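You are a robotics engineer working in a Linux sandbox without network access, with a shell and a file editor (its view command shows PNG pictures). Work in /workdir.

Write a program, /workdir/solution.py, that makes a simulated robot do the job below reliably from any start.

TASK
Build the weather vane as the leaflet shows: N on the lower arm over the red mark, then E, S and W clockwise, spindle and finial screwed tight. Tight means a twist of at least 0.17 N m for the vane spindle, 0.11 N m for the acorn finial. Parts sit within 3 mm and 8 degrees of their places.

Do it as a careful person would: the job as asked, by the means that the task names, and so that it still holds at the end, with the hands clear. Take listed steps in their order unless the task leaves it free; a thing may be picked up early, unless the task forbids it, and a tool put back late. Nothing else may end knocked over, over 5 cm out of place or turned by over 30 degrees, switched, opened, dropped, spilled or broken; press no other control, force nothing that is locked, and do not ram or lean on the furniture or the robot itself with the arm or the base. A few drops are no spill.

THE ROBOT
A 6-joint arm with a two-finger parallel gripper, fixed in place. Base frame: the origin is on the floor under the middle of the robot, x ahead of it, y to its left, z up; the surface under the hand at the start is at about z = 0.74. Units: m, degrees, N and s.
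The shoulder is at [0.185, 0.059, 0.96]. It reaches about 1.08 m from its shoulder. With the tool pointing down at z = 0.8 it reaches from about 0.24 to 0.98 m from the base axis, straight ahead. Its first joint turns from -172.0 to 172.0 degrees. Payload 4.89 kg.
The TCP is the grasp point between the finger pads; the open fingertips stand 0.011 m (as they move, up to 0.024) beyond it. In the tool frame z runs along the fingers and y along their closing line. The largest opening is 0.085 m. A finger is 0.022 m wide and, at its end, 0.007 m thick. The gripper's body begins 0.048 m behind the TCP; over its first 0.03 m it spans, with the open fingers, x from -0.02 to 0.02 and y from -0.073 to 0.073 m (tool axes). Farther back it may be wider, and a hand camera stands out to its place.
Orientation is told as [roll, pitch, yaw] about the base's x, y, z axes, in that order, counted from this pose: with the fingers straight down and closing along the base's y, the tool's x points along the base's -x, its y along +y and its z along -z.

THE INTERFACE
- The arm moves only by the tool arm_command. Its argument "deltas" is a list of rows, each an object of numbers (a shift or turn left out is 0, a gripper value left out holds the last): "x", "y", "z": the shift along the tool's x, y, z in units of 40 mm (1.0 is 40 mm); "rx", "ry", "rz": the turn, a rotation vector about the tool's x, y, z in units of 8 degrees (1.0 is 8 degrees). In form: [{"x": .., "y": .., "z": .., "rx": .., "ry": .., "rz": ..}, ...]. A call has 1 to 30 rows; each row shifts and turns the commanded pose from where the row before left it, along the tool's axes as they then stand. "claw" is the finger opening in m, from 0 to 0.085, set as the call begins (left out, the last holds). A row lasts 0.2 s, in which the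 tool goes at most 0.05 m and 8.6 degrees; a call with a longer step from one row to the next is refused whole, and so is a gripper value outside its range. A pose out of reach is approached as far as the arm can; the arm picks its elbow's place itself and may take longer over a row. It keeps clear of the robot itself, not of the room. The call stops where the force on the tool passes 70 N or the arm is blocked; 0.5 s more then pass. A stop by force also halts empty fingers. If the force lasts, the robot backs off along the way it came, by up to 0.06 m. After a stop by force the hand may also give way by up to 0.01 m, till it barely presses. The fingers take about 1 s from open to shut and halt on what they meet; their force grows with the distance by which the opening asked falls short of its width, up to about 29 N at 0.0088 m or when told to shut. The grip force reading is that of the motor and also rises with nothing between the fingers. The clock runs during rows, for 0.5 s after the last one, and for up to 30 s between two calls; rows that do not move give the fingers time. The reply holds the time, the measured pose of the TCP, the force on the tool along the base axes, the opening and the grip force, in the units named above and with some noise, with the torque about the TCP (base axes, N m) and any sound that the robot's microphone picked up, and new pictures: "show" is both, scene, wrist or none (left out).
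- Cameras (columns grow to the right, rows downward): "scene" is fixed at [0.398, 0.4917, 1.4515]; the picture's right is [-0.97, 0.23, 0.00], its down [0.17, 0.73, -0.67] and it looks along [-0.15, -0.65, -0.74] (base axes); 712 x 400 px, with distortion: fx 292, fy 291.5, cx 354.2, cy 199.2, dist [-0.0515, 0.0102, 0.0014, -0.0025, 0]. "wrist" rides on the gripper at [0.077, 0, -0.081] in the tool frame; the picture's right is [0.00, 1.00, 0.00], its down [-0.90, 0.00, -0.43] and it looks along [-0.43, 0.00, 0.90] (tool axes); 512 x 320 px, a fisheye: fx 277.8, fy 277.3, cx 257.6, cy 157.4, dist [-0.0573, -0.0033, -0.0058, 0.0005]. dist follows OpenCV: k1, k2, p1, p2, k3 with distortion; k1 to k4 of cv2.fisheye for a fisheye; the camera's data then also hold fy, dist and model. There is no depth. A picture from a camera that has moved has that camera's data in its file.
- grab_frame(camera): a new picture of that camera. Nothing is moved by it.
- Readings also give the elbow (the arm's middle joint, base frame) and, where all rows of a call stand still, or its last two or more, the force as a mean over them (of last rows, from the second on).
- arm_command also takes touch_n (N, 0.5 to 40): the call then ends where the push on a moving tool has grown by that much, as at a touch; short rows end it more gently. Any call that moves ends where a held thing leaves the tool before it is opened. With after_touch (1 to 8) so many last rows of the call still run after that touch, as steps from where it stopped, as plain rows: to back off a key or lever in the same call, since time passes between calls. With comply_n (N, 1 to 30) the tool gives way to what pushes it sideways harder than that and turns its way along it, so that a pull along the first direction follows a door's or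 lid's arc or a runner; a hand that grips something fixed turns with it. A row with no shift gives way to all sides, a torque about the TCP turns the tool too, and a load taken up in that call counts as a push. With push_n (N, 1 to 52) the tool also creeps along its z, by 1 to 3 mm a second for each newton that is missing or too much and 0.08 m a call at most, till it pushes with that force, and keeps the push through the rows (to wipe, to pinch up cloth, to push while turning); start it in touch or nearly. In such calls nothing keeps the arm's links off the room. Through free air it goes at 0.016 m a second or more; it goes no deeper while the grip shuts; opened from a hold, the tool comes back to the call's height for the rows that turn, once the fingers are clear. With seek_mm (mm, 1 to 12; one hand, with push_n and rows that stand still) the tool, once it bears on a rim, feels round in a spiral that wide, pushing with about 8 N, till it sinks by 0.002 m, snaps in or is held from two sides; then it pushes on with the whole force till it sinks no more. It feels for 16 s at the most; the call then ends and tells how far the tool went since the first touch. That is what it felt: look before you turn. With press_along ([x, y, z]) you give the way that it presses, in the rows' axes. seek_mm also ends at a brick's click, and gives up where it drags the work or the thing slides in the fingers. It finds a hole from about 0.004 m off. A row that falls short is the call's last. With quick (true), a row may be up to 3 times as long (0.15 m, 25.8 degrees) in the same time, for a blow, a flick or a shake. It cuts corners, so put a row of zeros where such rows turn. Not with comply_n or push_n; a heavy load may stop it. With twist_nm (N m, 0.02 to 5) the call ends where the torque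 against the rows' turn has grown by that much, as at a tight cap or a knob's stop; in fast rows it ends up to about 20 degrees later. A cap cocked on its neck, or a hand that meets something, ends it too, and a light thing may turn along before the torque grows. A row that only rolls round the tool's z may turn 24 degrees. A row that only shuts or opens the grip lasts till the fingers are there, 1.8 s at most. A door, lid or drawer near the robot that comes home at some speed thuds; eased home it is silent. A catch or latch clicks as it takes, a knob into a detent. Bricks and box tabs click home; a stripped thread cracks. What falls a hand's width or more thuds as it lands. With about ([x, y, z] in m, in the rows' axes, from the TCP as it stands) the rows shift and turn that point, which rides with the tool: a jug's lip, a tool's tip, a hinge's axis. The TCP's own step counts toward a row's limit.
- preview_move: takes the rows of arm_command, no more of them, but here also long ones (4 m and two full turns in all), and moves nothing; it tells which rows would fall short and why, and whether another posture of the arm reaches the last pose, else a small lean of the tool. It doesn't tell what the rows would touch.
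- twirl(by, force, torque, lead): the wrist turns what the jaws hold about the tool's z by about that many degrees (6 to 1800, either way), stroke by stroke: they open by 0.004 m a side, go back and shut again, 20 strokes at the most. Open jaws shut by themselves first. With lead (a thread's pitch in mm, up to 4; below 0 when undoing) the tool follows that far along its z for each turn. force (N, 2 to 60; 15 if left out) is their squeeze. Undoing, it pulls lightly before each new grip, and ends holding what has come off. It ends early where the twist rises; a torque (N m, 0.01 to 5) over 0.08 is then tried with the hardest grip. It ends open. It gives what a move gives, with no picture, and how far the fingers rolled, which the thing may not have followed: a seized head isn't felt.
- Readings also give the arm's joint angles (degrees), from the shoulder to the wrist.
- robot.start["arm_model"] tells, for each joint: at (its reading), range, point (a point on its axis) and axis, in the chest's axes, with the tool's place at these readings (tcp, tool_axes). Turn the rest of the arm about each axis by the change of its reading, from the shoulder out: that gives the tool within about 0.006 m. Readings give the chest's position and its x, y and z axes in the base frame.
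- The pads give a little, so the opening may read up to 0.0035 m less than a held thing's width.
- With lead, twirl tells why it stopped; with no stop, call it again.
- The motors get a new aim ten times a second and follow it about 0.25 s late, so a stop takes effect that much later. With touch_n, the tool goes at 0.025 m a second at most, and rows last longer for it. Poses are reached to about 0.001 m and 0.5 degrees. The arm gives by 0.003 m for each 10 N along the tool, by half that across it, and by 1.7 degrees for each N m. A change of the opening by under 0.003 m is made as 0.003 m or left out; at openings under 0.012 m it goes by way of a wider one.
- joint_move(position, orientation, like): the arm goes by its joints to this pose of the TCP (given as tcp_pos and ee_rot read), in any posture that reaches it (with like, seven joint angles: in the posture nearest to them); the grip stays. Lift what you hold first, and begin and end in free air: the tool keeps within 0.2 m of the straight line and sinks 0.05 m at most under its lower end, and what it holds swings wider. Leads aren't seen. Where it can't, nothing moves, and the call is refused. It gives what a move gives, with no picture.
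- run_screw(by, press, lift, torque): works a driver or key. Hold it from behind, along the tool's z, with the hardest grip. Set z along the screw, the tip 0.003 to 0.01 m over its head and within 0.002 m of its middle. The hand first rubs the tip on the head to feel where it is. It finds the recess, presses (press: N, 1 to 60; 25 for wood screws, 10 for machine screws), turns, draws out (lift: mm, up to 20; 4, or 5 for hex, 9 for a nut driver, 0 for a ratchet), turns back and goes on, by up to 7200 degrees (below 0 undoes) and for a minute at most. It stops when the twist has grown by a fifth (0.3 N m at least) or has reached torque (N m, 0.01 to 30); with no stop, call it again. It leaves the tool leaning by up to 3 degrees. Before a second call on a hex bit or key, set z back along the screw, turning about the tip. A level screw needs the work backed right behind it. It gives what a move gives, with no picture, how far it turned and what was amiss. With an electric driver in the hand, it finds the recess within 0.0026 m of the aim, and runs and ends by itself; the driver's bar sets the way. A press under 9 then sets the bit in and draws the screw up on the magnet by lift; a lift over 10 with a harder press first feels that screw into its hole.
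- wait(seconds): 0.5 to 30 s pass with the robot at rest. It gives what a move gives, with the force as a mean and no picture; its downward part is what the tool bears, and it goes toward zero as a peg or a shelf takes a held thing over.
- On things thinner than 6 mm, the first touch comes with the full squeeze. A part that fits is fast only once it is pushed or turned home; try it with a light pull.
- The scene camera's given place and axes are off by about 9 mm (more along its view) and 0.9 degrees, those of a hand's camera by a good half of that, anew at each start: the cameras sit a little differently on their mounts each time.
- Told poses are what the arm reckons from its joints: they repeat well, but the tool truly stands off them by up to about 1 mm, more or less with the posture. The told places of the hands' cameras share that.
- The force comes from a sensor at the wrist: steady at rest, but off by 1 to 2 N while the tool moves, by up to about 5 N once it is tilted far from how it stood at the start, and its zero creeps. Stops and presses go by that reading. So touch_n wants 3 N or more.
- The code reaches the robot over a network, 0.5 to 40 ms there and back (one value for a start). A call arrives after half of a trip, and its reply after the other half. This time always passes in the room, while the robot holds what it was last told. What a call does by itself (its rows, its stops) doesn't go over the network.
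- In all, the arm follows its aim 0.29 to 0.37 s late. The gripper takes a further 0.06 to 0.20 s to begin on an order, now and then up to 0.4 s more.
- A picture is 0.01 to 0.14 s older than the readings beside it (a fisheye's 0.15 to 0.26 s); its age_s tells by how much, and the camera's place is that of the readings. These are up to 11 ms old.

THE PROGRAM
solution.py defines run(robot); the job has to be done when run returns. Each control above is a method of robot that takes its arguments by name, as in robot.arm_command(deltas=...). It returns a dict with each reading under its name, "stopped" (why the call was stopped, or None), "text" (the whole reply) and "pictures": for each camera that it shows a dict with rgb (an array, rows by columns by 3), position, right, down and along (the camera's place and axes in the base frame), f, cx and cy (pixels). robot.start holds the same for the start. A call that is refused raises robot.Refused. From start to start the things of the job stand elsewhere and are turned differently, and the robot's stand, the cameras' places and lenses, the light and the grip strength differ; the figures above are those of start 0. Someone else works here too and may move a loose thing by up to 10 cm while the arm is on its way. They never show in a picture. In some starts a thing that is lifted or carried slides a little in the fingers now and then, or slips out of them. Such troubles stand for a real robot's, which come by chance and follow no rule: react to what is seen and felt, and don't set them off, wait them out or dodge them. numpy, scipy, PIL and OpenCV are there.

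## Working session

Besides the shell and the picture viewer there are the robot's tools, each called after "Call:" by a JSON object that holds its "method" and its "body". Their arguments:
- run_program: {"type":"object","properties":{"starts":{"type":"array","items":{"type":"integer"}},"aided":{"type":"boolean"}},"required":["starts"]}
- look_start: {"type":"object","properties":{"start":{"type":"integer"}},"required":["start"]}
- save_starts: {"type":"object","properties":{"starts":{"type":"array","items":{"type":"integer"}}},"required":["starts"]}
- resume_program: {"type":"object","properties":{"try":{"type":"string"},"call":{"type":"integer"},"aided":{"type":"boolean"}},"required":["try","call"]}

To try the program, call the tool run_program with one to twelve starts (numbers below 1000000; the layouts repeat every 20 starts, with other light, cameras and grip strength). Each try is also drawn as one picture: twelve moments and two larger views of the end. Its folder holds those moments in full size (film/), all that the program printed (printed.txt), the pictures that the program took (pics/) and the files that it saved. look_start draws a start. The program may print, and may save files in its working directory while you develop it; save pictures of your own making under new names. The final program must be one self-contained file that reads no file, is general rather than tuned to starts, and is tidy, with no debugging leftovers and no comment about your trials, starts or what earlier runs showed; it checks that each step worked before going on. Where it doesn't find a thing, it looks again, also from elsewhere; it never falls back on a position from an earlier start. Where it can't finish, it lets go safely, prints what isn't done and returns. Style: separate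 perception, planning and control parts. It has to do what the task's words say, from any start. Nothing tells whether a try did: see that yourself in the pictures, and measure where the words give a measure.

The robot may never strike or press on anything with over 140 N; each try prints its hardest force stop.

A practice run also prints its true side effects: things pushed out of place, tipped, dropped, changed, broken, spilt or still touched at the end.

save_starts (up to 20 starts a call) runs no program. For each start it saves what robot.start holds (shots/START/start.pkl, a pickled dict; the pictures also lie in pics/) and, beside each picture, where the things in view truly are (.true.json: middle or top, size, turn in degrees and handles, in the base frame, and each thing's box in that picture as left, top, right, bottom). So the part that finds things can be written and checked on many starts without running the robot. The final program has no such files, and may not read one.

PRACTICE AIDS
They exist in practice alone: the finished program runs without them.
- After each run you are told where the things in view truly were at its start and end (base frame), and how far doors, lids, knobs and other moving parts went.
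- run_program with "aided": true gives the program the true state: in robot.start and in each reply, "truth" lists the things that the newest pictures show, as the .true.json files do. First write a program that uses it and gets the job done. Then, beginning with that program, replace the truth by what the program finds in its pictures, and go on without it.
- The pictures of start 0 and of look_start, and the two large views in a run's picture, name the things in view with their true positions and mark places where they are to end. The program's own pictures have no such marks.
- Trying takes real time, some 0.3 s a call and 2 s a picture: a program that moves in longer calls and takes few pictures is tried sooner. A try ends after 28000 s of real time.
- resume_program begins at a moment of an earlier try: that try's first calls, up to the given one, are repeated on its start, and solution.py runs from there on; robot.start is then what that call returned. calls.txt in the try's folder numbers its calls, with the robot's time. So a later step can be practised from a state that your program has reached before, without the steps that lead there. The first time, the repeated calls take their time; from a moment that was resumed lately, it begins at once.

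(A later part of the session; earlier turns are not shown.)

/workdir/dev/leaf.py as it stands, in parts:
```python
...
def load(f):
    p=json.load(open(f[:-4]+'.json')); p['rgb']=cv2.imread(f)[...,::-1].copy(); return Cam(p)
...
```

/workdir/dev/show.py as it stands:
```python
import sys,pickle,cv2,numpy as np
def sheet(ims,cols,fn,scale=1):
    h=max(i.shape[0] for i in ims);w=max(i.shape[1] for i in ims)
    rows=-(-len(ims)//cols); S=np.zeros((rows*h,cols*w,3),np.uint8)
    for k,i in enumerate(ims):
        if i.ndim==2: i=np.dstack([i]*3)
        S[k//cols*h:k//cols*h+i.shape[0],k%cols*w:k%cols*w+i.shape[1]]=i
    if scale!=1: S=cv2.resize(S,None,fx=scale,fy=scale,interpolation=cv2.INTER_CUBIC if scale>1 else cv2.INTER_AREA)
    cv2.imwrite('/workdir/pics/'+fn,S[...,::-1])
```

Call:
{"method": "run_program", "body": {"starts": [0,1,2,5,7,8,9,10,11,13,14,16], "aided": true}}

```text
start 0: the program ran to its end; ended at 87 s after 44 calls; force stops 0; side effects: none; picture: runs/014_start0/film.png
truly, at the start (base frame, m): vane foot middle [0.476, -0.251, 0.803], turned -139.0 degrees; iron skirt middle [0.249, -0.338, 0.751], turned 15.0 degrees; large copper ball middle [0.328, -0.498, 0.761], turned -116.0 degrees; wide brass collar middle [0.387, -0.383, 0.748], turned 176.0 degrees; compass arm middle [0.729, -0.095, 0.762], turned -147.0 degrees; compass arm middle [0.615, -0.332, 0.75], turned 33.0 degrees; iron washer middle [0.191, -0.686, 0.744], turned 26.0 degrees; small copper ball middle [0.373, -0.171, 0.754], turned -55.0 degrees; small brass ring middle [0.279, -0.234, 0.744], turned -28.0 degrees; vane arrow middle [0.179, -0.707, 0.776], turned -116.0 degrees; small brass ring middle [0.527, -0.349, 0.744], turned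 -125.0 degrees; east letter middle [0.696, 0.044, 0.78], turned -126.0 degrees; north letter middle [0.655, -0.013, 0.78], turned -126.0 degrees; west letter middle [0.614, -0.069, 0.78], turned -126.0 degrees; south letter middle [0.573, -0.126, 0.78], turned -126.0 degrees; vane spindle middle [0.149, -0.561, 0.794], turned -156.0 degrees
truly, at the end (base frame, m): vane foot middle [0.476, -0.251, 0.803], turned -139.0 degrees; iron skirt middle [0.249, -0.338, 0.751], turned 15.0 degrees; large copper ball middle [0.328, -0.498, 0.761], turned -116.0 degrees; wide brass collar middle [0.387, -0.383, 0.748], turned 176.0 degrees; compass arm middle [0.729, -0.095, 0.762], turned -147.0 degrees; compass arm middle [0.615, -0.332, 0.75], turned 33.0 degrees; iron washer middle [0.191, -0.686, 0.744], turned 26.0 degrees; small copper ball middle [0.373, -0.171, 0.754], turned -55.0 degrees; small brass ring middle [0.279, -0.234, 0.744], turned -28.0 degrees; vane arrow middle [0.179, -0.707, 0.776], turned -116.0 degrees; small brass ring middle [0.527, -0.349, 0.744], turned -125.0 degrees; east letter middle [0.696, 0.044, 0.78], turned -126.0 degrees; north letter middle [0.655, -0.013, 0.78], turned -126.0 degrees; west letter middle [0.614, -0.069, 0.78], turned -126.0 degrees; south letter middle [0.573, -0.126, 0.78], turned -126.0 degrees; vane spindle middle [0.149, -0.561, 0.794], turned -156.0 degrees
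STOP None ["out of reach, approached as far as the arm can: row 2 (row 2: the arm would meet the robot's body; short by 0.013 m and 1.0 degrees)"]
[ 0.543 -0.292  0.973] (0.00035995834460375505, 0.10014179357302472)
[ 0.557 -0.275  0.948] (0.0003068687920277406, 0.23566679774975)
[ 0.333 -0.222  0.915] (0.000907675161402019, 0.22567808674440934)
[ 0.566 -0.323  0.936] (0.0009418812156419636, 0.3212859506152212)
[ 0.405 -0.123  0.915] (0.0009807960986728311, 0.29483064748789134)
[ 0.493 -0.232  0.952] (0.0006155663712594851, 0.32515191843439817)
[ 0.418 -0.276  0.953] (0.00014257293028931367, 0.10014179357302544)
17 89.0122377872467

start 1: the program ran to its end; ended at 83 s after 44 calls; force stops 0; side effects: none; picture: runs/014_start1/film.png
truly, at the start (base frame, m): vane foot middle [0.632, -0.376, 0.803], turned 86.0 degrees; iron skirt middle [0.462, -0.219, 0.751], turned 154.0 degrees; large copper ball middle [0.399, -0.431, 0.761], turned -54.0 degrees; wide brass collar middle [0.464, -0.402, 0.748], turned -119.0 degrees; compass arm middle [0.77, -0.145, 0.75], turned 56.0 degrees; compass arm middle [0.894, -0.224, 0.761], turned -125.0 degrees; iron washer middle [0.331, -0.401, 0.744], turned -145.0 degrees; small copper ball middle [0.261, -0.536, 0.754], turned -14.0 degrees; small brass ring middle [0.47, -0.468, 0.744], turned -16.0 degrees; vane arrow middle [0.378, -0.668, 0.771], turned 30.0 degrees; small brass ring middle [0.202, -0.578, 0.744], turned 52.0 degrees; east letter middle [0.737, -0.059, 0.78], turned -145.0 degrees; north letter middle [0.679, -0.099, 0.78], turned -145.0 degrees; west letter middle [0.621, -0.139, 0.78], turned -145.0 degrees; south letter middle [0.564, -0.179, 0.78], turned -145.0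 degrees; vane spindle middle [0.225, -0.482, 0.794], turned -123.0 degrees
truly, at the end (base frame, m): vane foot middle [0.632, -0.376, 0.803], turned 86.0 degrees; iron skirt middle [0.462, -0.219, 0.751], turned 154.0 degrees; large copper ball middle [0.399, -0.431, 0.761], turned -54.0 degrees; wide brass collar middle [0.464, -0.402, 0.748], turned -119.0 degrees; compass arm middle [0.77, -0.145, 0.75], turned 56.0 degrees; compass arm middle [0.894, -0.224, 0.761], turned -125.0 degrees; iron washer middle [0.331, -0.401, 0.744], turned -145.0 degrees; small copper ball middle [0.261, -0.536, 0.754], turned -14.0 degrees; small brass ring middle [0.47, -0.468, 0.744], turned -16.0 degrees; vane arrow middle [0.378, -0.668, 0.771], turned 30.0 degrees; small brass ring middle [0.202, -0.578, 0.744], turned 52.0 degrees; east letter middle [0.737, -0.059, 0.78], turned -145.0 degrees; north letter middle [0.679, -0.099, 0.78], turned -145.0 degrees; west letter middle [0.621, -0.139, 0.78], turned -145.0 degrees; south letter middle [0.564, -0.179, 0.78], turned -145.0 degrees; vane spindle middle [0.225, -0.482, 0.794], turned -123.0 degrees
STOP None ["out of reach, approached as far as the arm can: row 2 (row 2: the arm would meet the robot's body; short by 0.013 m and 1.0 degrees)"]
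STOP None ['out of reach, approached as far as the arm can: row 17 (row 17: joint 3 at its end (1 is at the shoulder); short by 0.01 m and 1.0 degrees)']
[ 0.698 -0.419  0.973] (0.03752498427875807, 2.10135407286997)
[ 0.712 -0.403  0.948] (0.0004887169878587806, 0.14036826734888017)
[ 0.49  -0.342  0.915] (0.0009497186652406563, 0.13702398109934924)
[ 0.719 -0.451  0.936] (0.0004728428636141539, 0.27402456102023404)
[ 0.566 -0.246  0.915] (0.00033508532936817536, 0.14046667228209414)
[ 0.65  -0.357  0.952] (0.0007642190631398078, 0.22180145550284527)
[ 0.573 -0.399  0.953] (0.0008727920389147343, 0.19761883642970227)
17 90.46265912055969

start 2: the program ran to its end; ended at 89 s after 44 calls; force stops 0; side effects: none; picture: runs/014_start2/film.png
truly, at the start (base frame, m): vane foot middle [0.614, -0.424, 0.803], turned 56.0 degrees; iron skirt middle [0.501, -0.356, 0.751], turned 155.0 degrees; large copper ball middle [0.425, -0.437, 0.761], turned 104.0 degrees; wide brass collar middle [0.305, -0.401, 0.748], turned 39.0 degrees; compass arm middle [0.55, -0.13, 0.755], turned 41.0 degrees; compass arm middle [0.818, -0.249, 0.762], turned -162.0 degrees; iron washer middle [0.226, -0.582, 0.744], turned 107.0 degrees; small copper ball middle [0.41, -0.319, 0.754], turned -148.0 degrees; small brass ring middle [0.514, -0.743, 0.744], turned -22.0 degrees; vane arrow middle [0.596, -0.741, 0.768], turned -38.0 degrees; small brass ring middle [0.504, -0.185, 0.744], turned -35.0 degrees; east letter middle [0.686, -0.099, 0.78], turned -137.0 degrees; north letter middle [0.634, -0.147, 0.78], turned -137.0 degrees; west letter middle [0.583, -0.195, 0.78], turned -137.0 degrees; south letter middle [0.532, -0.243, 0.78], turned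 -137.0 degrees; vane spindle middle [0.334, -0.695, 0.794], turned -158.0 degrees
truly, at the end (base frame, m): vane foot middle [0.614, -0.424, 0.803], turned 56.0 degrees; iron skirt middle [0.501, -0.356, 0.751], turned 155.0 degrees; large copper ball middle [0.425, -0.437, 0.761], turned 104.0 degrees; wide brass collar middle [0.305, -0.401, 0.748], turned 39.0 degrees; compass arm middle [0.55, -0.13, 0.755], turned 41.0 degrees; compass arm middle [0.818, -0.249, 0.762], turned -162.0 degrees; iron washer middle [0.226, -0.582, 0.744], turned 107.0 degrees; small copper ball middle [0.41, -0.319, 0.754], turned -148.0 degrees; small brass ring middle [0.514, -0.743, 0.744], turned -22.0 degrees; vane arrow middle [0.596, -0.741, 0.768], turned -38.0 degrees; small brass ring middle [0.504, -0.185, 0.744], turned -35.0 degrees; east letter middle [0.686, -0.099, 0.78], turned -137.0 degrees; north letter middle [0.634, -0.147, 0.78], turned -137.0 degrees; west letter middle [0.583, -0.195, 0.78], turned -137.0 degrees; south letter middle [0.532, -0.243, 0.78], turned -137.0 degrees; vane spindle middle [0.334, -0.695, 0.794], turned -158.0 degrees
STOP None ["out of reach, approached as far as the arm can: row 2 (row 2: the arm would meet the robot's body; short by 0.014 m and 1.0 degrees)"]
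STOP None ['out of reach, approached as far as the arm can: row 17 (row 17: joint 3 at its end (1 is at the shoulder); short by 0.039 m and 3.0 degrees)']
[ 0.676 -0.472  0.973] (0.1334743303950543, 10.490585749691633)
[ 0.692 -0.457  0.948] (0.0005641128299596662, 0.2635385593278711)
[ 0.475 -0.38   0.915] (0.000726657758547236, 0.1627330184756218)
[ 0.696 -0.505  0.936] (0.0010607772485508868, 0.39232405858168196)
[ 0.557 -0.289  0.915] (0.0005557841298288332, 0.279615313738322)
[ 0.633 -0.407  0.952] (0.0011895384019144745, 0.38095873467664443)
[ 0.553 -0.443  0.953] (0.0010279426106417006, 0.20038605145025218)
16 86.90248656272888

start 5: the program ran to its end; ended at 86 s after 44 calls; force stops 0; side effects: none; picture: runs/014_start5/film.png
truly, at the start (base frame, m): vane foot middle [0.652, -0.353, 0.803], turned -137.0 degrees; iron skirt middle [0.473, -0.387, 0.751], turned 23.0 degrees; large copper ball middle [0.422, -0.467, 0.761], turned -59.0 degrees; wide brass collar middle [0.533, -0.574, 0.748], turned -122.0 degrees; compass arm middle [0.854, -0.259, 0.762], turned -134.0 degrees; compass arm middle [0.868, -0.36, 0.762], turned -153.0 degrees; iron washer middle [0.389, -0.787, 0.744], turned -35.0 degrees; small copper ball middle [0.313, -0.494, 0.754], turned -110.0 degrees; small brass ring middle [0.713, -0.44, 0.744], turned 153.0 degrees; vane arrow middle [0.604, -0.529, 0.768], turned -33.0 degrees; small brass ring middle [0.395, -0.665, 0.744], turned 62.0 degrees; east letter middle [0.875, -0.011, 0.78], turned -116.0 degrees; north letter middle [0.845, -0.074, 0.78], turned -116.0 degrees; west letter middle [0.814, -0.137, 0.78], turned -116.0 degrees; south letter middle [0.784, -0.2, 0.78], turned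 -116.0 degrees; vane spindle middle [0.486, -0.679, 0.794], turned -108.0 degrees
truly, at the end (base frame, m): vane foot middle [0.652, -0.353, 0.803], turned -137.0 degrees; iron skirt middle [0.473, -0.387, 0.751], turned 23.0 degrees; large copper ball middle [0.422, -0.467, 0.761], turned -59.0 degrees; wide brass collar middle [0.533, -0.574, 0.748], turned -122.0 degrees; compass arm middle [0.854, -0.259, 0.762], turned -134.0 degrees; compass arm middle [0.868, -0.36, 0.762], turned -153.0 degrees; iron washer middle [0.389, -0.787, 0.744], turned -35.0 degrees; small copper ball middle [0.313, -0.494, 0.754], turned -110.0 degrees; small brass ring middle [0.713, -0.44, 0.744], turned 153.0 degrees; vane arrow middle [0.604, -0.529, 0.768], turned -33.0 degrees; small brass ring middle [0.395, -0.665, 0.744], turned 62.0 degrees; east letter middle [0.875, -0.011, 0.78], turned -116.0 degrees; north letter middle [0.845, -0.074, 0.78], turned -116.0 degrees; west letter middle [0.814, -0.137, 0.78], turned -116.0 degrees; south letter middle [0.784, -0.2, 0.78], turned -116.0 degrees; vane spindle middle [0.486, -0.679, 0.794], turned -108.0 degrees
STOP None ["out of reach, approached as far as the arm can: row 2 (row 2: the arm would meet the robot's body; short by 0.021 m and 1.0 degrees)"]
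STOP None ['out of reach, approached as far as the arm can: row 17 (row 17: joint 3 at its end (1 is at the shoulder); short by 0.038 m and 3.0 degrees)']
[ 0.72  -0.393  0.973] (0.05749087130480251, 4.391286228119854)
[ 0.733 -0.377  0.948] (0.00046563836286487995, 0.43132263369739393)
[ 0.508 -0.325  0.915] (0.0007624919277335492, 0.42223060153660963)
[ 0.742 -0.424  0.936] (0.0007398195019024277, 0.40431343532295827)
[ 0.58  -0.226  0.915] (0.0007061730510663809, 0.17593890037390053)
[ 0.669 -0.334  0.952] (0.0006218217255702894, 0.22264002172079353)
[ 0.594 -0.379  0.953] (0.0006221072965870063, 0.27996164002232055)
16 86.14750504493713

start 7: the program ran to its end; ended at 84 s after 44 calls; force stops 0; side effects: none; picture: runs/014_start7/film.png
truly, at the start (base frame, m): vane foot middle [0.605, -0.5, 0.803], turned 139.0 degrees; iron skirt middle [0.647, -0.338, 0.751], turned -173.0 degrees; large copper ball middle [0.246, -0.727, 0.761], turned 47.0 degrees; wide brass collar middle [0.55, -0.306, 0.748], turned -116.0 degrees; compass arm middle [0.915, -0.13, 0.757], turned -128.0 degrees; compass arm middle [0.909, -0.276, 0.762], turned -132.0 degrees; iron washer middle [0.648, -0.209, 0.744], turned 128.0 degrees; small copper ball middle [0.491, -0.344, 0.754], turned -4.0 degrees; small brass ring middle [0.312, -0.697, 0.744], turned 123.0 degrees; vane arrow middle [0.459, -0.632, 0.768], turned 96.0 degrees; small brass ring middle [0.713, -0.433, 0.744], turned -33.0 degrees; east letter middle [0.762, -0.002, 0.78], turned -137.0 degrees; north letter middle [0.711, -0.05, 0.78], turned -137.0 degrees; west letter middle [0.661, -0.098, 0.78], turned -137.0 degrees; south letter middle [0.61, -0.146, 0.78], turned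 -137.0 degrees; vane spindle middle [0.272, -0.568, 0.794], turned -152.0 degrees
truly, at the end (base frame, m): vane foot middle [0.605, -0.5, 0.803], turned 139.0 degrees; iron skirt middle [0.647, -0.338, 0.751], turned -173.0 degrees; large copper ball middle [0.246, -0.727, 0.761], turned 47.0 degrees; wide brass collar middle [0.55, -0.306, 0.748], turned -116.0 degrees; compass arm middle [0.915, -0.13, 0.757], turned -128.0 degrees; compass arm middle [0.909, -0.276, 0.762], turned -132.0 degrees; iron washer middle [0.648, -0.209, 0.744], turned 128.0 degrees; small copper ball middle [0.491, -0.344, 0.754], turned -4.0 degrees; small brass ring middle [0.312, -0.697, 0.744], turned 123.0 degrees; vane arrow middle [0.459, -0.632, 0.768], turned 96.0 degrees; small brass ring middle [0.713, -0.433, 0.744], turned -33.0 degrees; north letter middle [0.711, -0.05, 0.78], turned -137.0 degrees; west letter middle [0.661, -0.098, 0.78], turned -137.0 degrees; south letter middle [0.61, -0.146, 0.78], turned -137.0 degrees; vane spindle middle [0.272, -0.568, 0.794], turned -152.0 degrees; acorn finial middle [0.197, -0.608, 0.752], turned -121.0 degrees
STOP None ["out of reach, approached as far as the arm can: row 2 (row 2: the arm would meet the robot's body; short by 0.011 m and 1.0 degrees)"]
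STOP None ['out of reach, approached as far as the arm can: row 13 (row 13: joint 3 at its end (1 is at the shoulder); short by 0.03 m and 2.0 degrees)']
[ 0.663 -0.553  0.973] (0.35802222900837044, 26.826879333289945)
[ 0.68  -0.54   0.948] (0.0010198554135350123, 0.4164845400573052)
[ 0.47  -0.443  0.915] (0.00037937537686615985, 0.2222350288093485)
[ 0.679 -0.588  0.936] (0.00034383629562069576, 0.33337615791894737)
STOP None ['out of reach, approached as far as the arm can: row 4 (row 4: joint 3 at its end (1 is at the shoulder); short by 0.007 m and 0.0 degrees)']
[ 0.561 -0.361  0.915] (0.0014596164332636775, 0.28395039266305944)
[ 0.625 -0.484  0.952] (0.00087247822587422, 0.3286648844240395)
[ 0.543 -0.513  0.953] (0.00041369078090011576, 0.375518351713007)
16 82.26126527786255

start 8: the program ran to its end; ended at 87 s after 44 calls; force stops 0; side effects: none; picture: runs/014_start8/film.png
truly, at the start (base frame, m): vane foot middle [0.59, -0.409, 0.803], turned 108.0 degrees; iron skirt middle [0.356, -0.512, 0.751], turned -136.0 degrees; large copper ball middle [0.403, -0.784, 0.761], turned 57.0 degrees; wide brass collar middle [0.469, -0.333, 0.748], turned -25.0 degrees; compass arm middle [0.834, -0.144, 0.75], turned -149.0 degrees; compass arm middle [0.789, 0.058, 0.75], turned -140.0 degrees; iron washer middle [0.672, -0.303, 0.744], turned -60.0 degrees; small copper ball middle [0.273, -0.702, 0.754], turned 73.0 degrees; small brass ring middle [0.657, -0.554, 0.744], turned 66.0 degrees; vane arrow middle [0.658, -0.608, 0.749], turned -122.0 degrees; small brass ring middle [0.494, -0.556, 0.744], turned 70.0 degrees; east letter middle [0.82, -0.038, 0.78], turned -140.0 degrees; north letter middle [0.766, -0.084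, 0.78], turned -140.0 degrees; west letter middle [0.713, -0.129, 0.78], turned -140.0 degrees; south letter middle [0.659, -0.174, 0.78], turned -140.0 degrees; vane spindle middle [0.435, -0.537, 0.794], turned -123.0 degrees
truly, at the end (base frame, m): vane foot middle [0.59, -0.409, 0.803], turned 108.0 degrees; iron skirt middle [0.356, -0.512, 0.751], turned -136.0 degrees; large copper ball middle [0.403, -0.784, 0.761], turned 57.0 degrees; wide brass collar middle [0.469, -0.333, 0.748], turned -25.0 degrees; compass arm middle [0.834, -0.144, 0.75], turned -149.0 degrees; compass arm middle [0.789, 0.058, 0.75], turned -140.0 degrees; iron washer middle [0.672, -0.303, 0.744], turned -60.0 degrees; small copper ball middle [0.273, -0.702, 0.754], turned 73.0 degrees; small brass ring middle [0.657, -0.554, 0.744], turned 66.0 degrees; vane arrow middle [0.658, -0.608, 0.749], turned -122.0 degrees; small brass ring middle [0.494, -0.556, 0.744], turned 70.0 degrees; east letter middle [0.82, -0.038, 0.78], turned -140.0 degrees; north letter middle [0.766, -0.084, 0.78], turned -140.0 degrees; west letter middle [0.713, -0.129, 0.78], turned -140.0 degrees; south letter middle [0.659, -0.174, 0.78], turned -140.0 degrees; vane spindle middle [0.435, -0.537, 0.794], turned -123.0 degrees
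STOP None ["out of reach, approached as far as the arm can: row 2 (row 2: the arm would meet the robot's body; short by 0.014 m and 1.0 degrees)"]
[ 0.652 -0.457  0.973] (0.0020076400364263305, 0.27605058773508606)
[ 0.668 -0.442  0.948] (0.0005934657108164692, 0.35440014462923736)
[ 0.451 -0.364  0.915] (0.001933067482204622, 0.1863965756550622)
[ 0.671 -0.491  0.936] (0.0001860172333796847, 0.2878074280994472)
[ 0.534 -0.274  0.915] (0.0012321029589232703, 0.17424959751838637)
[ 0.609 -0.392  0.952] (0.00046789603998290607, 0.3244131703118433)
[ 0.529 -0.428  0.953] (0.0007976093189333579, 0.2954881919897102)
16 86.2567687034607

start 9: the program ran to its end; ended at 82 s after 44 calls; force stops 0; side effects: none; picture: runs/014_start9/film.png
truly, at the start (base frame, m): vane foot middle [0.537, -0.492, 0.803], turned 136.0 degrees; iron skirt middle [0.603, -0.307, 0.751], turned 152.0 degrees; large copper ball middle [0.439, -0.381, 0.761], turned 118.0 degrees; wide brass collar middle [0.262, -0.799, 0.748], turned -52.0 degrees; compass arm middle [0.822, -0.229, 0.75], turned -127.0 degrees; compass arm middle [0.951, -0.388, 0.752], turned 167.0 degrees; iron washer middle [0.37, -0.557, 0.744], turned 175.0 degrees; small copper ball middle [0.581, -0.613, 0.754], turned 73.0 degrees; small brass ring middle [0.405, -0.759, 0.744], turned 152.0 degrees; vane arrow middle [0.424, -0.757, 0.768], turned 134.0 degrees; small brass ring middle [0.699, -0.407, 0.744], turned 141.0 degrees; east letter middle [0.804, -0.089, 0.78], turned -136.0 degrees; north letter middle [0.754, -0.138, 0.78], turned -136.0 degrees; west letter middle [0.704, -0.187, 0.78], turned -136.0 degrees; south letter middle [0.654, -0.236, 0.78], turned -136.0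 degrees; vane spindle middle [0.369, -0.828, 0.794], turned -128.0 degrees
truly, at the end (base frame, m): vane foot middle [0.537, -0.492, 0.803], turned 136.0 degrees; iron skirt middle [0.603, -0.307, 0.751], turned 152.0 degrees; large copper ball middle [0.439, -0.381, 0.761], turned 118.0 degrees; wide brass collar middle [0.262, -0.799, 0.748], turned -52.0 degrees; compass arm middle [0.822, -0.229, 0.75], turned -127.0 degrees; compass arm middle [0.951, -0.388, 0.752], turned 167.0 degrees; iron washer middle [0.37, -0.557, 0.744], turned 175.0 degrees; small copper ball middle [0.581, -0.613, 0.754], turned 73.0 degrees; small brass ring middle [0.405, -0.759, 0.744], turned 152.0 degrees; vane arrow middle [0.424, -0.757, 0.768], turned 134.0 degrees; small brass ring middle [0.699, -0.407, 0.744], turned 141.0 degrees; east letter middle [0.804, -0.089, 0.78], turned -136.0 degrees; north letter middle [0.754, -0.138, 0.78], turned -136.0 degrees; west letter middle [0.704, -0.187, 0.78], turned -136.0 degrees; south letter middle [0.654, -0.236, 0.78], turned -136.0 degrees; vane spindle middle [0.369, -0.828, 0.794], turned -128.0 degrees
STOP None ["out of reach, approached as far as the arm can: row 2 (row 2: the arm would meet the robot's body; short by 0.021 m and 1.0 degrees)"]
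[ 0.592 -0.548  0.973] (0.0019003371574441723, 0.34883733362729735)
STOP None ['out of reach, approached as far as the arm can: row 3 (row 3: joint 3 at its end (1 is at the shoulder); short by 0.006 m and 0.0 degrees)']
[ 0.609 -0.536  0.948] (0.0007311714330212191, 0.08686073747165018)
[ 0.406 -0.428  0.915] (0.00036920265977675564, 0.23065502393240256)
[ 0.606 -0.584  0.936] (0.0006261175616465265, 0.08686073747164277)
[ 0.501 -0.35   0.915] (0.0005523388174888945, 0.4022671083990385)
[ 0.558 -0.478  0.952] (0.0011127472900133524, 0.4453821490763366)
[ 0.474 -0.502  0.953] (0.0008801498538114199, 0.40021574121790565)
17 89.01041150093079

start 10: the program ran to its end; ended at 85 s after 44 calls; force stops 0; side effects: none; picture: runs/014_start10/film.png
truly, at the start (base frame, m): vane foot middle [0.512, -0.406, 0.803], turned 52.0 degrees; iron skirt middle [0.16, -0.538, 0.751], turned -105.0 degrees; large copper ball middle [0.268, -0.69, 0.761], turned 20.0 degrees; wide brass collar middle [0.366, -0.347, 0.748], turned -163.0 degrees; compass arm middle [0.673, -0.14, 0.762], turned -135.0 degrees; compass arm middle [0.8, -0.236, 0.757], turned 113.0 degrees; iron washer middle [0.439, -0.298, 0.744], turned -95.0 degrees; small copper ball middle [0.416, -0.559, 0.754], turned -105.0 degrees; small brass ring middle [0.207, -0.601, 0.744], turned 174.0 degrees; vane arrow middle [0.231, -0.347, 0.768], turned 54.0 degrees; small brass ring middle [0.461, -0.621, 0.744], turned 27.0 degrees; east letter middle [0.65, -0.063, 0.78], turned -139.0 degrees; north letter middle [0.597, -0.109, 0.78], turned -139.0 degrees; west letter middle [0.544, -0.155, 0.78], turned -139.0 degrees; south letter middle [0.491, -0.2, 0.78], turned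 -139.0 degrees; vane spindle middle [0.113, -0.667, 0.794], turned -157.0 degrees
truly, at the end (base frame, m): vane foot middle [0.512, -0.406, 0.803], turned 52.0 degrees; iron skirt middle [0.16, -0.538, 0.751], turned -105.0 degrees; large copper ball middle [0.268, -0.69, 0.761], turned 20.0 degrees; wide brass collar middle [0.366, -0.347, 0.748], turned -163.0 degrees; compass arm middle [0.673, -0.14, 0.762], turned -135.0 degrees; compass arm middle [0.8, -0.236, 0.757], turned 113.0 degrees; iron washer middle [0.439, -0.298, 0.744], turned -95.0 degrees; small copper ball middle [0.416, -0.559, 0.754], turned -105.0 degrees; small brass ring middle [0.207, -0.601, 0.744], turned 174.0 degrees; vane arrow middle [0.231, -0.347, 0.768], turned 54.0 degrees; small brass ring middle [0.461, -0.621, 0.744], turned 27.0 degrees; east letter middle [0.65, -0.063, 0.78], turned -139.0 degrees; north letter middle [0.597, -0.109, 0.78], turned -139.0 degrees; west letter middle [0.544, -0.155, 0.78], turned -139.0 degrees; south letter middle [0.491, -0.2, 0.78], turned -139.0 degrees; vane spindle middle [0.113, -0.667, 0.794], turned -157.0 degrees
STOP None ["out of reach, approached as far as the arm can: row 2 (row 2: the arm would meet the robot's body; short by 0.017 m and 1.0 degrees)"]
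[ 0.57  -0.459  0.973] (0.0033001945822775137, 0.40355861223001865)
[ 0.587 -0.445  0.948] (0.0006614123608820921, 0.33509337121909827)
[ 0.377 -0.351  0.915] (0.0016749570158000491, 0.30774136802744756)
[ 0.587 -0.493  0.936] (0.0008984399649655833, 0.2261732139327081)
[ 0.466 -0.267  0.915] (0.0010621519572857508, 0.14339734881244362)
[ 0.532 -0.39   0.952] (0.0007631834912455112, 0.32740909191425044)
[ 0.45  -0.42   0.953] (0.00023369876449344415, 0.37662433379130134)
17 97.49497818946838

start 11: the program ran to its end; ended at 87 s after 44 calls; force stops 0; side effects: none; picture: runs/014_start11/film.png
truly, at the start (base frame, m): vane foot middle [0.498, -0.357, 0.803], turned 22.0 degrees; iron skirt middle [0.327, -0.424, 0.751], turned -154.0 degrees; large copper ball middle [0.168, -0.464, 0.761], turned -6.0 degrees; wide brass collar middle [0.296, -0.348, 0.748], turned 51.0 degrees; compass arm middle [0.678, -0.124, 0.76], turned 46.0 degrees; compass arm middle [0.695, -0.239, 0.762], turned -121.0 degrees; iron washer middle [0.426, -0.467, 0.744], turned -149.0 degrees; small copper ball middle [0.312, -0.257, 0.754], turned 60.0 degrees; small brass ring middle [0.285, -0.519, 0.744], turned -67.0 degrees; vane arrow middle [0.025, -0.633, 0.768], turned 128.0 degrees; small brass ring middle [0.194, -0.402, 0.744], turned 26.0 degrees; east letter middle [0.518, -0.039, 0.78], turned -130.0 degrees; north letter middle [0.473, -0.092, 0.78], turned -130.0 degrees; west letter middle [0.427, -0.146, 0.78], turned -130.0 degrees; south letter middle [0.382, -0.199, 0.78], turned -130.0 degrees; vane spindle middle [0.243, -0.684, 0.794], turned -154.0 degrees
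truly, at the end (base frame, m): vane foot middle [0.498, -0.357, 0.803], turned 22.0 degrees; iron skirt middle [0.327, -0.424, 0.751], turned -154.0 degrees; large copper ball middle [0.168, -0.464, 0.761], turned -6.0 degrees; wide brass collar middle [0.296, -0.348, 0.748], turned 51.0 degrees; compass arm middle [0.678, -0.124, 0.76], turned 46.0 degrees; compass arm middle [0.695, -0.239, 0.762], turned -121.0 degrees; iron washer middle [0.426, -0.467, 0.744], turned -149.0 degrees; small copper ball middle [0.312, -0.257, 0.754], turned 60.0 degrees; small brass ring middle [0.285, -0.519, 0.744], turned -67.0 degrees; vane arrow middle [0.025, -0.633, 0.768], turned 128.0 degrees; small brass ring middle [0.194, -0.402, 0.744], turned 26.0 degrees; east letter middle [0.518, -0.039, 0.78], turned -130.0 degrees; north letter middle [0.473, -0.092, 0.78], turned -130.0 degrees; west letter middle [0.427, -0.146, 0.78], turned -130.0 degrees; south letter middle [0.382, -0.199, 0.78], turned -130.0 degrees; vane spindle middle [0.243, -0.684, 0.794], turned -154.0 degrees
STOP None ["out of reach, approached as far as the arm can: row 2 (row 2: the arm would meet the robot's body; short by 0.014 m and 1.0 degrees)"]
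[ 0.559 -0.407  0.973] (0.0017908384164251681, 0.2659749227206463)
[ 0.575 -0.392  0.948] (0.0002964026972094156, 0.15463777504454765)
[ 0.36  -0.308  0.915] (0.000589860435132748, 0.48673677338533167)
[ 0.577 -0.441  0.936] (0.0007402121552760202, 0.2718216662504607)
[ 0.445 -0.22   0.915] (0.0009443923370707918, 0.44033474368215214)
[ 0.517 -0.34   0.952] (0.00031889091085268945, 0.24460813620556413)
[ 0.437 -0.374  0.953] (0.0006785967496128745, 0.33200528950842295)
16 89.09887266159058

start 13: the program ran to its end; ended at 84 s after 44 calls; force stops 0; side effects: none; picture: runs/014_start13/film.png
truly, at the start (base frame, m): vane foot middle [0.521, -0.355, 0.803], turned -25.0 degrees; iron skirt middle [0.474, -0.164, 0.751], turned 72.0 degrees; large copper ball middle [0.394, -0.288, 0.761], turned -29.0 degrees; wide brass collar middle [0.313, -0.444, 0.748], turned -12.0 degrees; compass arm middle [0.967, -0.108, 0.757], turned -151.0 degrees; compass arm middle [0.877, -0.232, 0.762], turned -150.0 degrees; iron washer middle [0.634, -0.46, 0.744], turned 94.0 degrees; small copper ball middle [0.419, -0.484, 0.754], turned -132.0 degrees; small brass ring middle [0.627, -0.536, 0.744], turned 56.0 degrees; vane arrow middle [0.429, -0.738, 0.769], turned -73.0 degrees; small brass ring middle [0.305, -0.373, 0.744], turned 37.0 degrees; east letter middle [0.805, -0.086, 0.78], turned -145.0 degrees; north letter middle [0.748, -0.126, 0.78], turned -145.0 degrees; west letter middle [0.691, -0.167, 0.78], turned -145.0 degrees; south letter middle [0.634, -0.207, 0.78], turned -145.0 degrees; vane spindle middle [0.24, -0.663, 0.794], turned -98.0 degrees
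truly, at the end (base frame, m): vane foot middle [0.521, -0.355, 0.803], turned -25.0 degrees; iron skirt middle [0.474, -0.164, 0.751], turned 72.0 degrees; large copper ball middle [0.394, -0.288, 0.761], turned -29.0 degrees; wide brass collar middle [0.313, -0.444, 0.748], turned -12.0 degrees; compass arm middle [0.967, -0.108, 0.757], turned -151.0 degrees; compass arm middle [0.877, -0.232, 0.762], turned -150.0 degrees; iron washer middle [0.634, -0.46, 0.744], turned 94.0 degrees; small copper ball middle [0.419, -0.484, 0.754], turned -132.0 degrees; small brass ring middle [0.627, -0.536, 0.744], turned 56.0 degrees; vane arrow middle [0.429, -0.738, 0.769], turned -73.0 degrees; small brass ring middle [0.305, -0.373, 0.744], turned 37.0 degrees; east letter middle [0.805, -0.086, 0.78], turned -145.0 degrees; north letter middle [0.748, -0.126, 0.78], turned -145.0 degrees; west letter middle [0.691, -0.167, 0.78], turned -145.0 degrees; south letter middle [0.634, -0.207, 0.78], turned -145.0 degrees; vane spindle middle [0.24, -0.663, 0.794], turned -98.0 degrees
STOP None ["out of reach, approached as far as the arm can: row 2 (row 2: the arm would meet the robot's body; short by 0.014 m and 1.0 degrees)"]
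[ 0.583 -0.403  0.973] (0.0019407943152426998, 0.39751817483779434)
[ 0.599 -0.388  0.948] (0.0007919060671125596, 0.22484925744026424)
[ 0.382 -0.31   0.915] (0.0007466055829275219, 0.43923717802873186)
[ 0.602 -0.436  0.936] (0.0005932172637862755, 0.2443922057225405)
[ 0.465 -0.22   0.915] (0.0011603631579690764, 0.2712909936851912)
[ 0.54  -0.338  0.952] (0.0004582183768318776, 0.38271655340195526)
[ 0.46  -0.374  0.953] (0.0008471202055169386, 0.5636584273312716)
16 94.04442524909973

start 14: the program ran to its end; ended at 89 s after 44 calls; force stops 0; side effects: none; picture: runs/014_start14/film.png
truly, at the start (base frame, m): vane foot middle [0.459, -0.366, 0.803], turned 50.0 degrees; iron skirt middle [0.236, -0.586, 0.751], turned -126.0 degrees; large copper ball middle [0.289, -0.695, 0.761], turned -69.0 degrees; wide brass collar middle [0.585, -0.576, 0.748], turned -37.0 degrees; compass arm middle [0.756, -0.201, 0.75], turned 41.0 degrees; compass arm middle [0.8, -0.334, 0.762], turned -113.0 degrees; iron washer middle [0.453, -0.568, 0.744], turned 98.0 degrees; small copper ball middle [0.392, -0.516, 0.754], turned 69.0 degrees; small brass ring middle [0.324, -0.593, 0.744], turned -111.0 degrees; vane arrow middle [0.512, -0.582, 0.768], turned 44.0 degrees; small brass ring middle [0.512, -0.829, 0.744], turned 84.0 degrees; east letter middle [0.706, -0.133, 0.78], turned -133.0 degrees; north letter middle [0.658, -0.184, 0.78], turned -133.0 degrees; west letter middle [0.61, -0.235, 0.78], turned -133.0 degrees; south letter middle [0.563, -0.287, 0.78], turned -133.0 degrees; vane spindle middle [0.166, -0.61, 0.794], turned -144.0 degrees
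truly, at the end (base frame, m): vane foot middle [0.459, -0.366, 0.803], turned 50.0 degrees; iron skirt middle [0.236, -0.586, 0.751], turned -126.0 degrees; large copper ball middle [0.289, -0.695, 0.761], turned -69.0 degrees; wide brass collar middle [0.585, -0.576, 0.748], turned -37.0 degrees; compass arm middle [0.756, -0.201, 0.75], turned 41.0 degrees; compass arm middle [0.8, -0.334, 0.762], turned -113.0 degrees; iron washer middle [0.453, -0.568, 0.744], turned 98.0 degrees; small copper ball middle [0.392, -0.516, 0.754], turned 69.0 degrees; small brass ring middle [0.324, -0.593, 0.744], turned -111.0 degrees; vane arrow middle [0.512, -0.582, 0.768], turned 44.0 degrees; small brass ring middle [0.512, -0.829, 0.744], turned 84.0 degrees; east letter middle [0.706, -0.133, 0.78], turned -133.0 degrees; north letter middle [0.658, -0.184, 0.78], turned -133.0 degrees; west letter middle [0.61, -0.235, 0.78], turned -133.0 degrees; south letter middle [0.563, -0.287, 0.78], turned -133.0 degrees; vane spindle middle [0.166, -0.61, 0.794], turned -144.0 degrees
STOP None ["out of reach, approached as far as the arm can: row 2 (row 2: the arm would meet the robot's body; short by 0.021 m and 1.0 degrees)"]
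[ 0.517 -0.419  0.973] (0.0013024270289075464, 0.2584014509407859)
[ 0.534 -0.406  0.948] (0.0003342333988876253, 0.2507516561594654)
[ 0.324 -0.309  0.915] (0.0008648671101166773, 0.2648483848945946)
[ 0.533 -0.454  0.936] (0.0005590349083257254, 0.27888379648492906)
[ 0.415 -0.227  0.915] (0.0005480036980269846, 0.17554796606182896)
[ 0.479 -0.35   0.952] (0.0009329520804315409, 0.16531180816767327)
[ 0.397 -0.379  0.953] (0.0004634351908767802, 0.20222987900627756)
16 94.32218480110168

start 16: the program ran to its end; ended at 87 s after 44 calls; force stops 0; side effects: none; picture: runs/014_start16/film.png
truly, at the start (base frame, m): vane foot middle [0.412, -0.352, 0.803], turned -134.0 degrees; iron skirt middle [0.625, -0.379, 0.751], turned -19.0 degrees; large copper ball middle [0.189, -0.445, 0.761], turned -109.0 degrees; wide brass collar middle [0.247, -0.382, 0.748], turned -147.0 degrees; compass arm middle [0.499, -0.237, 0.75], turned -47.0 degrees; compass arm middle [0.924, -0.133, 0.759], turned 42.0 degrees; iron washer middle [0.412, -0.187, 0.744], turned 119.0 degrees; small copper ball middle [0.337, -0.269, 0.754], turned -153.0 degrees; small brass ring middle [0.548, -0.469, 0.744], turned 132.0 degrees; vane arrow middle [0.461, -0.683, 0.768], turned -45.0 degrees; small brass ring middle [0.427, -0.532, 0.744], turned 132.0 degrees; east letter middle [0.667, -0.021, 0.78], turned -114.0 degrees; north letter middle [0.639, -0.086, 0.78], turned -114.0 degrees; west letter middle [0.611, -0.15, 0.78], turned -114.0 degrees; south letter middle [0.583, -0.214, 0.78], turned -114.0 degrees; vane spindle middle [0.348, -0.66, 0.794], turned -97.0 degrees
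truly, at the end (base frame, m): vane foot middle [0.412, -0.352, 0.803], turned -134.0 degrees; iron skirt middle [0.625, -0.379, 0.751], turned -19.0 degrees; large copper ball middle [0.189, -0.445, 0.761], turned -109.0 degrees; wide brass collar middle [0.247, -0.382, 0.748], turned -147.0 degrees; compass arm middle [0.499, -0.237, 0.75], turned -47.0 degrees; compass arm middle [0.924, -0.133, 0.759], turned 42.0 degrees; iron washer middle [0.412, -0.187, 0.744], turned 119.0 degrees; small copper ball middle [0.337, -0.269, 0.754], turned -153.0 degrees; small brass ring middle [0.548, -0.469, 0.744], turned 132.0 degrees; vane arrow middle [0.461, -0.683, 0.768], turned -45.0 degrees; small brass ring middle [0.427, -0.532, 0.744], turned 132.0 degrees; east letter middle [0.667, -0.021, 0.78], turned -114.0 degrees; north letter middle [0.639, -0.086, 0.78], turned -114.0 degrees; west letter middle [0.611, -0.15, 0.78], turned -114.0 degrees; south letter middle [0.583, -0.214, 0.78], turned -114.0 degrees; vane spindle middle [0.348, -0.66, 0.794], turned -97.0 degrees
STOP None ["out of reach, approached as far as the arm can: row 2 (row 2: the arm would meet the robot's body; short by 0.012 m and 1.0 degrees)"]
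[ 0.468 -0.408  0.973] (0.0029916810160695037, 0.4640236056534244)
[ 0.485 -0.395  0.948] (0.0005466024050315402, 0.42426382638996163)
[ 0.28  -0.29   0.915] (0.00027772471844148884, 0.20767014444041676)
[ 0.482 -0.443  0.936] (0.0005075362913286625, 0.30744331230853)
[ 0.374 -0.211  0.915] (0.0007083587229926068, 0.2704782797037197)
[ 0.433 -0.337  0.952] (0.000641399070643744, 0.0999999999999898)
[ 0.349 -0.363  0.953] (0.0009590055055680637, 0.41498931794613325)
16 88.27969336509705
```

```bash
cd /workdir; ls runs; tail -n 3 runs/01[4-9]*/printed.txt | cut -c1-200; grep -h STOP runs/0[12]*/printed.txt | cut -c1-250
```

```text
002_start4
003_start0
004_start4
005_start4
006_start4
007_start4
008_start4
009_start4
010_start4
011_start4
012_start4
013_start4
014_start0
014_start1
014_start10
014_start11
014_start13
014_start14
014_start16
014_start2
014_start5
014_start7
014_start8
014_start9
==> runs/014_start0/printed.txt <==
[ 0.493 -0.232  0.952] (0.0006155663712594851, 0.32515191843439817)
[ 0.418 -0.276  0.953] (0.00014257293028931367, 0.10014179357302544)
17 89.0122377872467

==> runs/014_start1/printed.txt <==
[ 0.65  -0.357  0.952] (0.0007642190631398078, 0.22180145550284527)
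[ 0.573 -0.399  0.953] (0.0008727920389147343, 0.19761883642970227)
17 90.46265912055969

==> runs/014_start10/printed.txt <==
[ 0.532 -0.39   0.952] (0.0007631834912455112, 0.32740909191425044)
[ 0.45  -0.42   0.953] (0.00023369876449344415, 0.37662433379130134)
17 97.49497818946838

==> runs/014_start11/printed.txt <==
[ 0.517 -0.34   0.952] (0.00031889091085268945, 0.24460813620556413)
[ 0.437 -0.374  0.953] (0.0006785967496128745, 0.33200528950842295)
16 89.09887266159058

==> runs/014_start13/printed.txt <==
[ 0.54  -0.338  0.952] (0.0004582183768318776, 0.38271655340195526)
[ 0.46  -0.374  0.953] (0.0008471202055169386, 0.5636584273312716)
16 94.04442524909973

==> runs/014_start14/printed.txt <==
[ 0.479 -0.35   0.952] (0.0009329520804315409, 0.16531180816767327)
[ 0.397 -0.379  0.953] (0.0004634351908767802, 0.20222987900627756)
16 94.32218480110168

==> runs/014_start16/printed.txt <==
[ 0.433 -0.337  0.952] (0.000641399070643744, 0.0999999999999898)
[ 0.349 -0.363  0.953] (0.0009590055055680637, 0.41498931794613325)
16 88.27969336509705

==> runs/014_start2/printed.txt <==
[ 0.633 -0.407  0.952] (0.0011895384019144745, 0.38095873467664443)
[ 0.553 -0.443  0.953] (0.0010279426106417006, 0.20038605145025218)
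16 86.90248656272888

==> runs/014_start5/printed.txt <==
[ 0.669 -0.334  0.952] (0.0006218217255702894, 0.22264002172079353)
[ 0.594 -0.379  0.953] (0.0006221072965870063, 0.27996164002232055)
16 86.14750504493713

==> runs/014_start7/printed.txt <==
[ 0.625 -0.484  0.952] (0.00087247822587422, 0.3286648844240395)
[ 0.543 -0.513  0.953] (0.00041369078090011576, 0.375518351713007)
16 82.26126527786255

==> runs/014_start8/printed.txt <==
[ 0.609 -0.392  0.952] (0.00046789603998290607, 0.3244131703118433)
[ 0.529 -0.428  0.953] (0.0007976093189333579, 0.2954881919897102)
16 86.2567687034607

==> runs/014_start9/printed.txt <==
[ 0.558 -0.478  0.952] (0.0011127472900133524, 0.4453821490763366)
[ 0.474 -0.502  0.953] (0.0008801498538114199, 0.40021574121790565)
17 89.01041150093079
STOP None ["out of reach, approached as far as the arm can: row 2 (row 2: the arm would meet the robot's body; short by 0.013 m and 1.0 degrees)"]
STOP None ["out of reach, approached as far as the arm can: row 2 (row 2: the arm would meet the robot's body; short by 0.013 m and 1.0 degrees)"]
STOP None ['out of reach, approached as far as the arm can: row 17 (row 17: joint 3 at its end (1 is at the shoulder); short by 0.01 m and 1.0 degrees)']
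STOP None ["out of reach, approached as far as the arm can: row 2 (row 2: the arm would meet the robot's body; short by 0.017 m and 1.0 degrees)"]
STOP None ["out of reach, approached as far as the arm can: row 2 (row 2: the arm would meet the robot's body; short by 0.014 m and 1.0 degrees)"]
STOP None ["out of reach, approached as far as the arm can: row 2 (row 2: the arm would meet the robot's body; short by 0.014 m and 1.0 degrees)"]
STOP None ["out of reach, approached as far as the arm can: row 2 (row 2: the arm would meet the robot's body; short by 0.021 m and 1.0 degrees)"]
STOP None ["out of reach, approached as far as the arm can: row 2 (row 2: the arm would meet the robot's body; short by 0.012 m and 1.0 degrees)"]
STOP None ["out of reach, approached as far as the arm can: row 2 (row 2: the arm would meet the robot's body; short by 0.014 m and 1.0 degrees)"]
STOP None ['out of reach, approached as far as the arm can: row 17 (row 17: joint 3 at its end (1 is at the shoulder); short by 0.039 m and 3.0 degrees)']
STOP None ["out of reach, approached as far as the arm can: row 2 (row 2: the arm would meet the robot's body; short by 0.021 m and 1.0 degrees)"]
STOP None ['out of reach, approached as far as the arm can: row 17 (row 17: joint 3 at its end (1 is at the shoulder); short by 0.038 m and 3.0 degrees)']
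STOP None ["out of reach, approached as far as the arm can: row 2 (row 2: the arm would meet the robot's body; short by 0.011 m and 1.0 degrees)"]
STOP None ['out of reach, approached as far as the arm can: row 13 (row 13: joint 3 at its end (1 is at the shoulder); short by 0.03 m and 2.0 degrees)']
STOP None ['out of reach, approached as far as the arm can: row 4 (row 4: joint 3 at its end (1 is at the shoulder); short by 0.007 m and 0.0 degrees)']
STOP None ["out of reach, approached as far as the arm can: row 2 (row 2: the arm would meet the robot's body; short by 0.014 m and 1.0 degrees)"]
STOP None ["out of reach, approached as far as the arm can: row 2 (row 2: the arm would meet the robot's body; short by 0.021 m and 1.0 degrees)"]
STOP None ['out of reach, approached as far as the arm can: row 3 (row 3: joint 3 at its end (1 is at the shoulder); short by 0.006 m and 0.0 degrees)']
```

```bash
cd /workdir/dev; cat > t.py <<'E'
from show import *
for s in (0,9):
  D=pickle.load(open(f'../runs/014_start{s}/log.pkl','rb')); L=D['log']
  for l in L[:10]: print(l['o']['tcp_pos'],l['o']['ee_rot'],l['o']['joint angles'],l['o']['clock'])
print({k:v for k,v in L[0]['pic'].items() if k!='rgb'})
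sheet([l['pic']['rgb'] for l in L[:16]],4,'a.png',0.9)
E
python3 t.py; head -12 ../runs/014_start0/calls.txt
```

```text
[0.5626, 0.1338, 1.0906] [0.0, 20.1, 14.8] [2.1, 14.0, 0.0, 79.1, 73.5, 94.3, -12.0] 6.9
[0.5671, -0.1168, 1.0897] [-0.2, 20.1, -12.7] [-25.7, 14.1, 0.0, 79.1, 73.5, 94.6, -12.2] 10.2
[0.452, -0.3406, 1.0887] [0.3, 19.9, -41.3] [-54.0, 13.7, 0.0, 79.7, 73.9, 94.0, -12.0] 13.6
[0.2466, -0.4863, 1.0898] [0.0, 20.2, -68.8] [-81.8, 14.2, 0.0, 78.9, 73.4, 94.5, -12.2] 17.0
[-0.0035, -0.5159, 1.0903] [0.0, 20.0, -97.0] [-109.9, 13.9, 0.0, 79.3, 73.6, 94.4, -12.1] 20.3
[-0.0056, -0.5376, 1.0902] [-0.2, 18.6, -97.1] [-109.4, 16.1, 0.0, 76.5, 74.4, 94.1, -11.7] 22.3
[0.3323, -0.71, 1.0916] [0.3, 4.9, -69.1] [-79.0, 41.7, 0.0, 38.9, 75.8, 90.5, -9.9] 26.3
[0.6335, -0.497, 1.0894] [-0.4, 5.0, -41.0] [-50.7, 41.5, 0.0, 39.5, 76.1, 91.2, -9.6] 30.2
[0.7995, -0.1709, 1.0913] [0.4, 4.9, -13.0] [-23.0, 41.5, 0.0, 39.4, 75.9, 90.5, -10.0] 34.2
[0.7932, 0.1967, 1.0887] [-0.1, 5.2, 15.1] [5.2, 41.7, 0.0, 39.3, 75.9, 91.0, -9.9] 38.2
[0.5622, 0.134, 1.0905] [0.1, 19.9, 15.0] [2.1, 13.8, 0.0, 79.4, 73.7, 94.3, -12.2] 4.4
[0.5667, -0.1168, 1.09] [0.0, 20.1, -13.0] [-25.8, 13.9, 0.0, 79.3, 73.6, 94.4, -12.1] 7.6
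[0.4528, -0.3413, 1.0902] [0.0, 20.0, -40.7] [-53.8, 14.0, 0.0, 79.2, 73.6, 94.5, -12.3] 10.8
[0.2456, -0.4834, 1.0909] [-0.1, 19.7, -69.1] [-81.9, 13.4, 0.0, 79.8, 74.0, 94.4, -12.0] 14.0
[-0.0033, -0.5162, 1.09] [0.0, 20.4, -97.0] [-109.8, 14.1, 0.0, 79.0, 73.2, 94.4, -12.0] 17.2
[-0.0057, -0.5345, 1.0904] [0.0, 19.0, -97.0] [-109.6, 15.9, 0.0, 76.7, 74.0, 94.1, -11.9] 19.0
[0.3319, -0.7111, 1.089] [0.0, 5.1, -69.3] [-78.9, 42.1, 0.0, 38.6, 75.6, 90.9, -9.6] 22.8
[0.6326, -0.4984, 1.0895] [-0.1, 5.1, -40.8] [-50.9, 41.6, 0.0, 39.4, 76.0, 91.0, -10.0] 26.6
[0.8009, -0.1706, 1.0897] [-0.1, 5.0, -13.2] [-22.8, 41.8, 0.0, 39.0, 75.8, 90.9, -9.6] 30.4
[0.7939, 0.1967, 1.0903] [0.2, 4.8, 15.2] [5.1, 41.5, 0.0, 39.5, 76.2, 90.7, -10.1] 34.2
{'position': array([0.5192, 0.1221, 1.1891]), 'right': array([-0.2583,  0.9661,  0.0019]), 'down': array([0.9615, 0.2569, 0.0975]), 'along': array([ 0.0937,  0.027 , -0.9953]), 'f': 277.8, 'cx': 257.6, 'cy': 157.4, 'fy': 277.3, 'dist': array([-0.0573, -0.0033, -0.0058,  0.0005]), 'model': 'fisheye', 'age_s': 0.243}
1 1.7 s arm_command
2 6.0 s arm_command
3 6.9 s arm_command
4 9.3 s arm_command
5 10.2 s arm_command
6 12.7 s arm_command
7 13.6 s arm_command
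8 16.1 s arm_command
9 17.0 s arm_command
10 19.5 s arm_command
11 20.3 s arm_command
12 21.4 s arm_command
```

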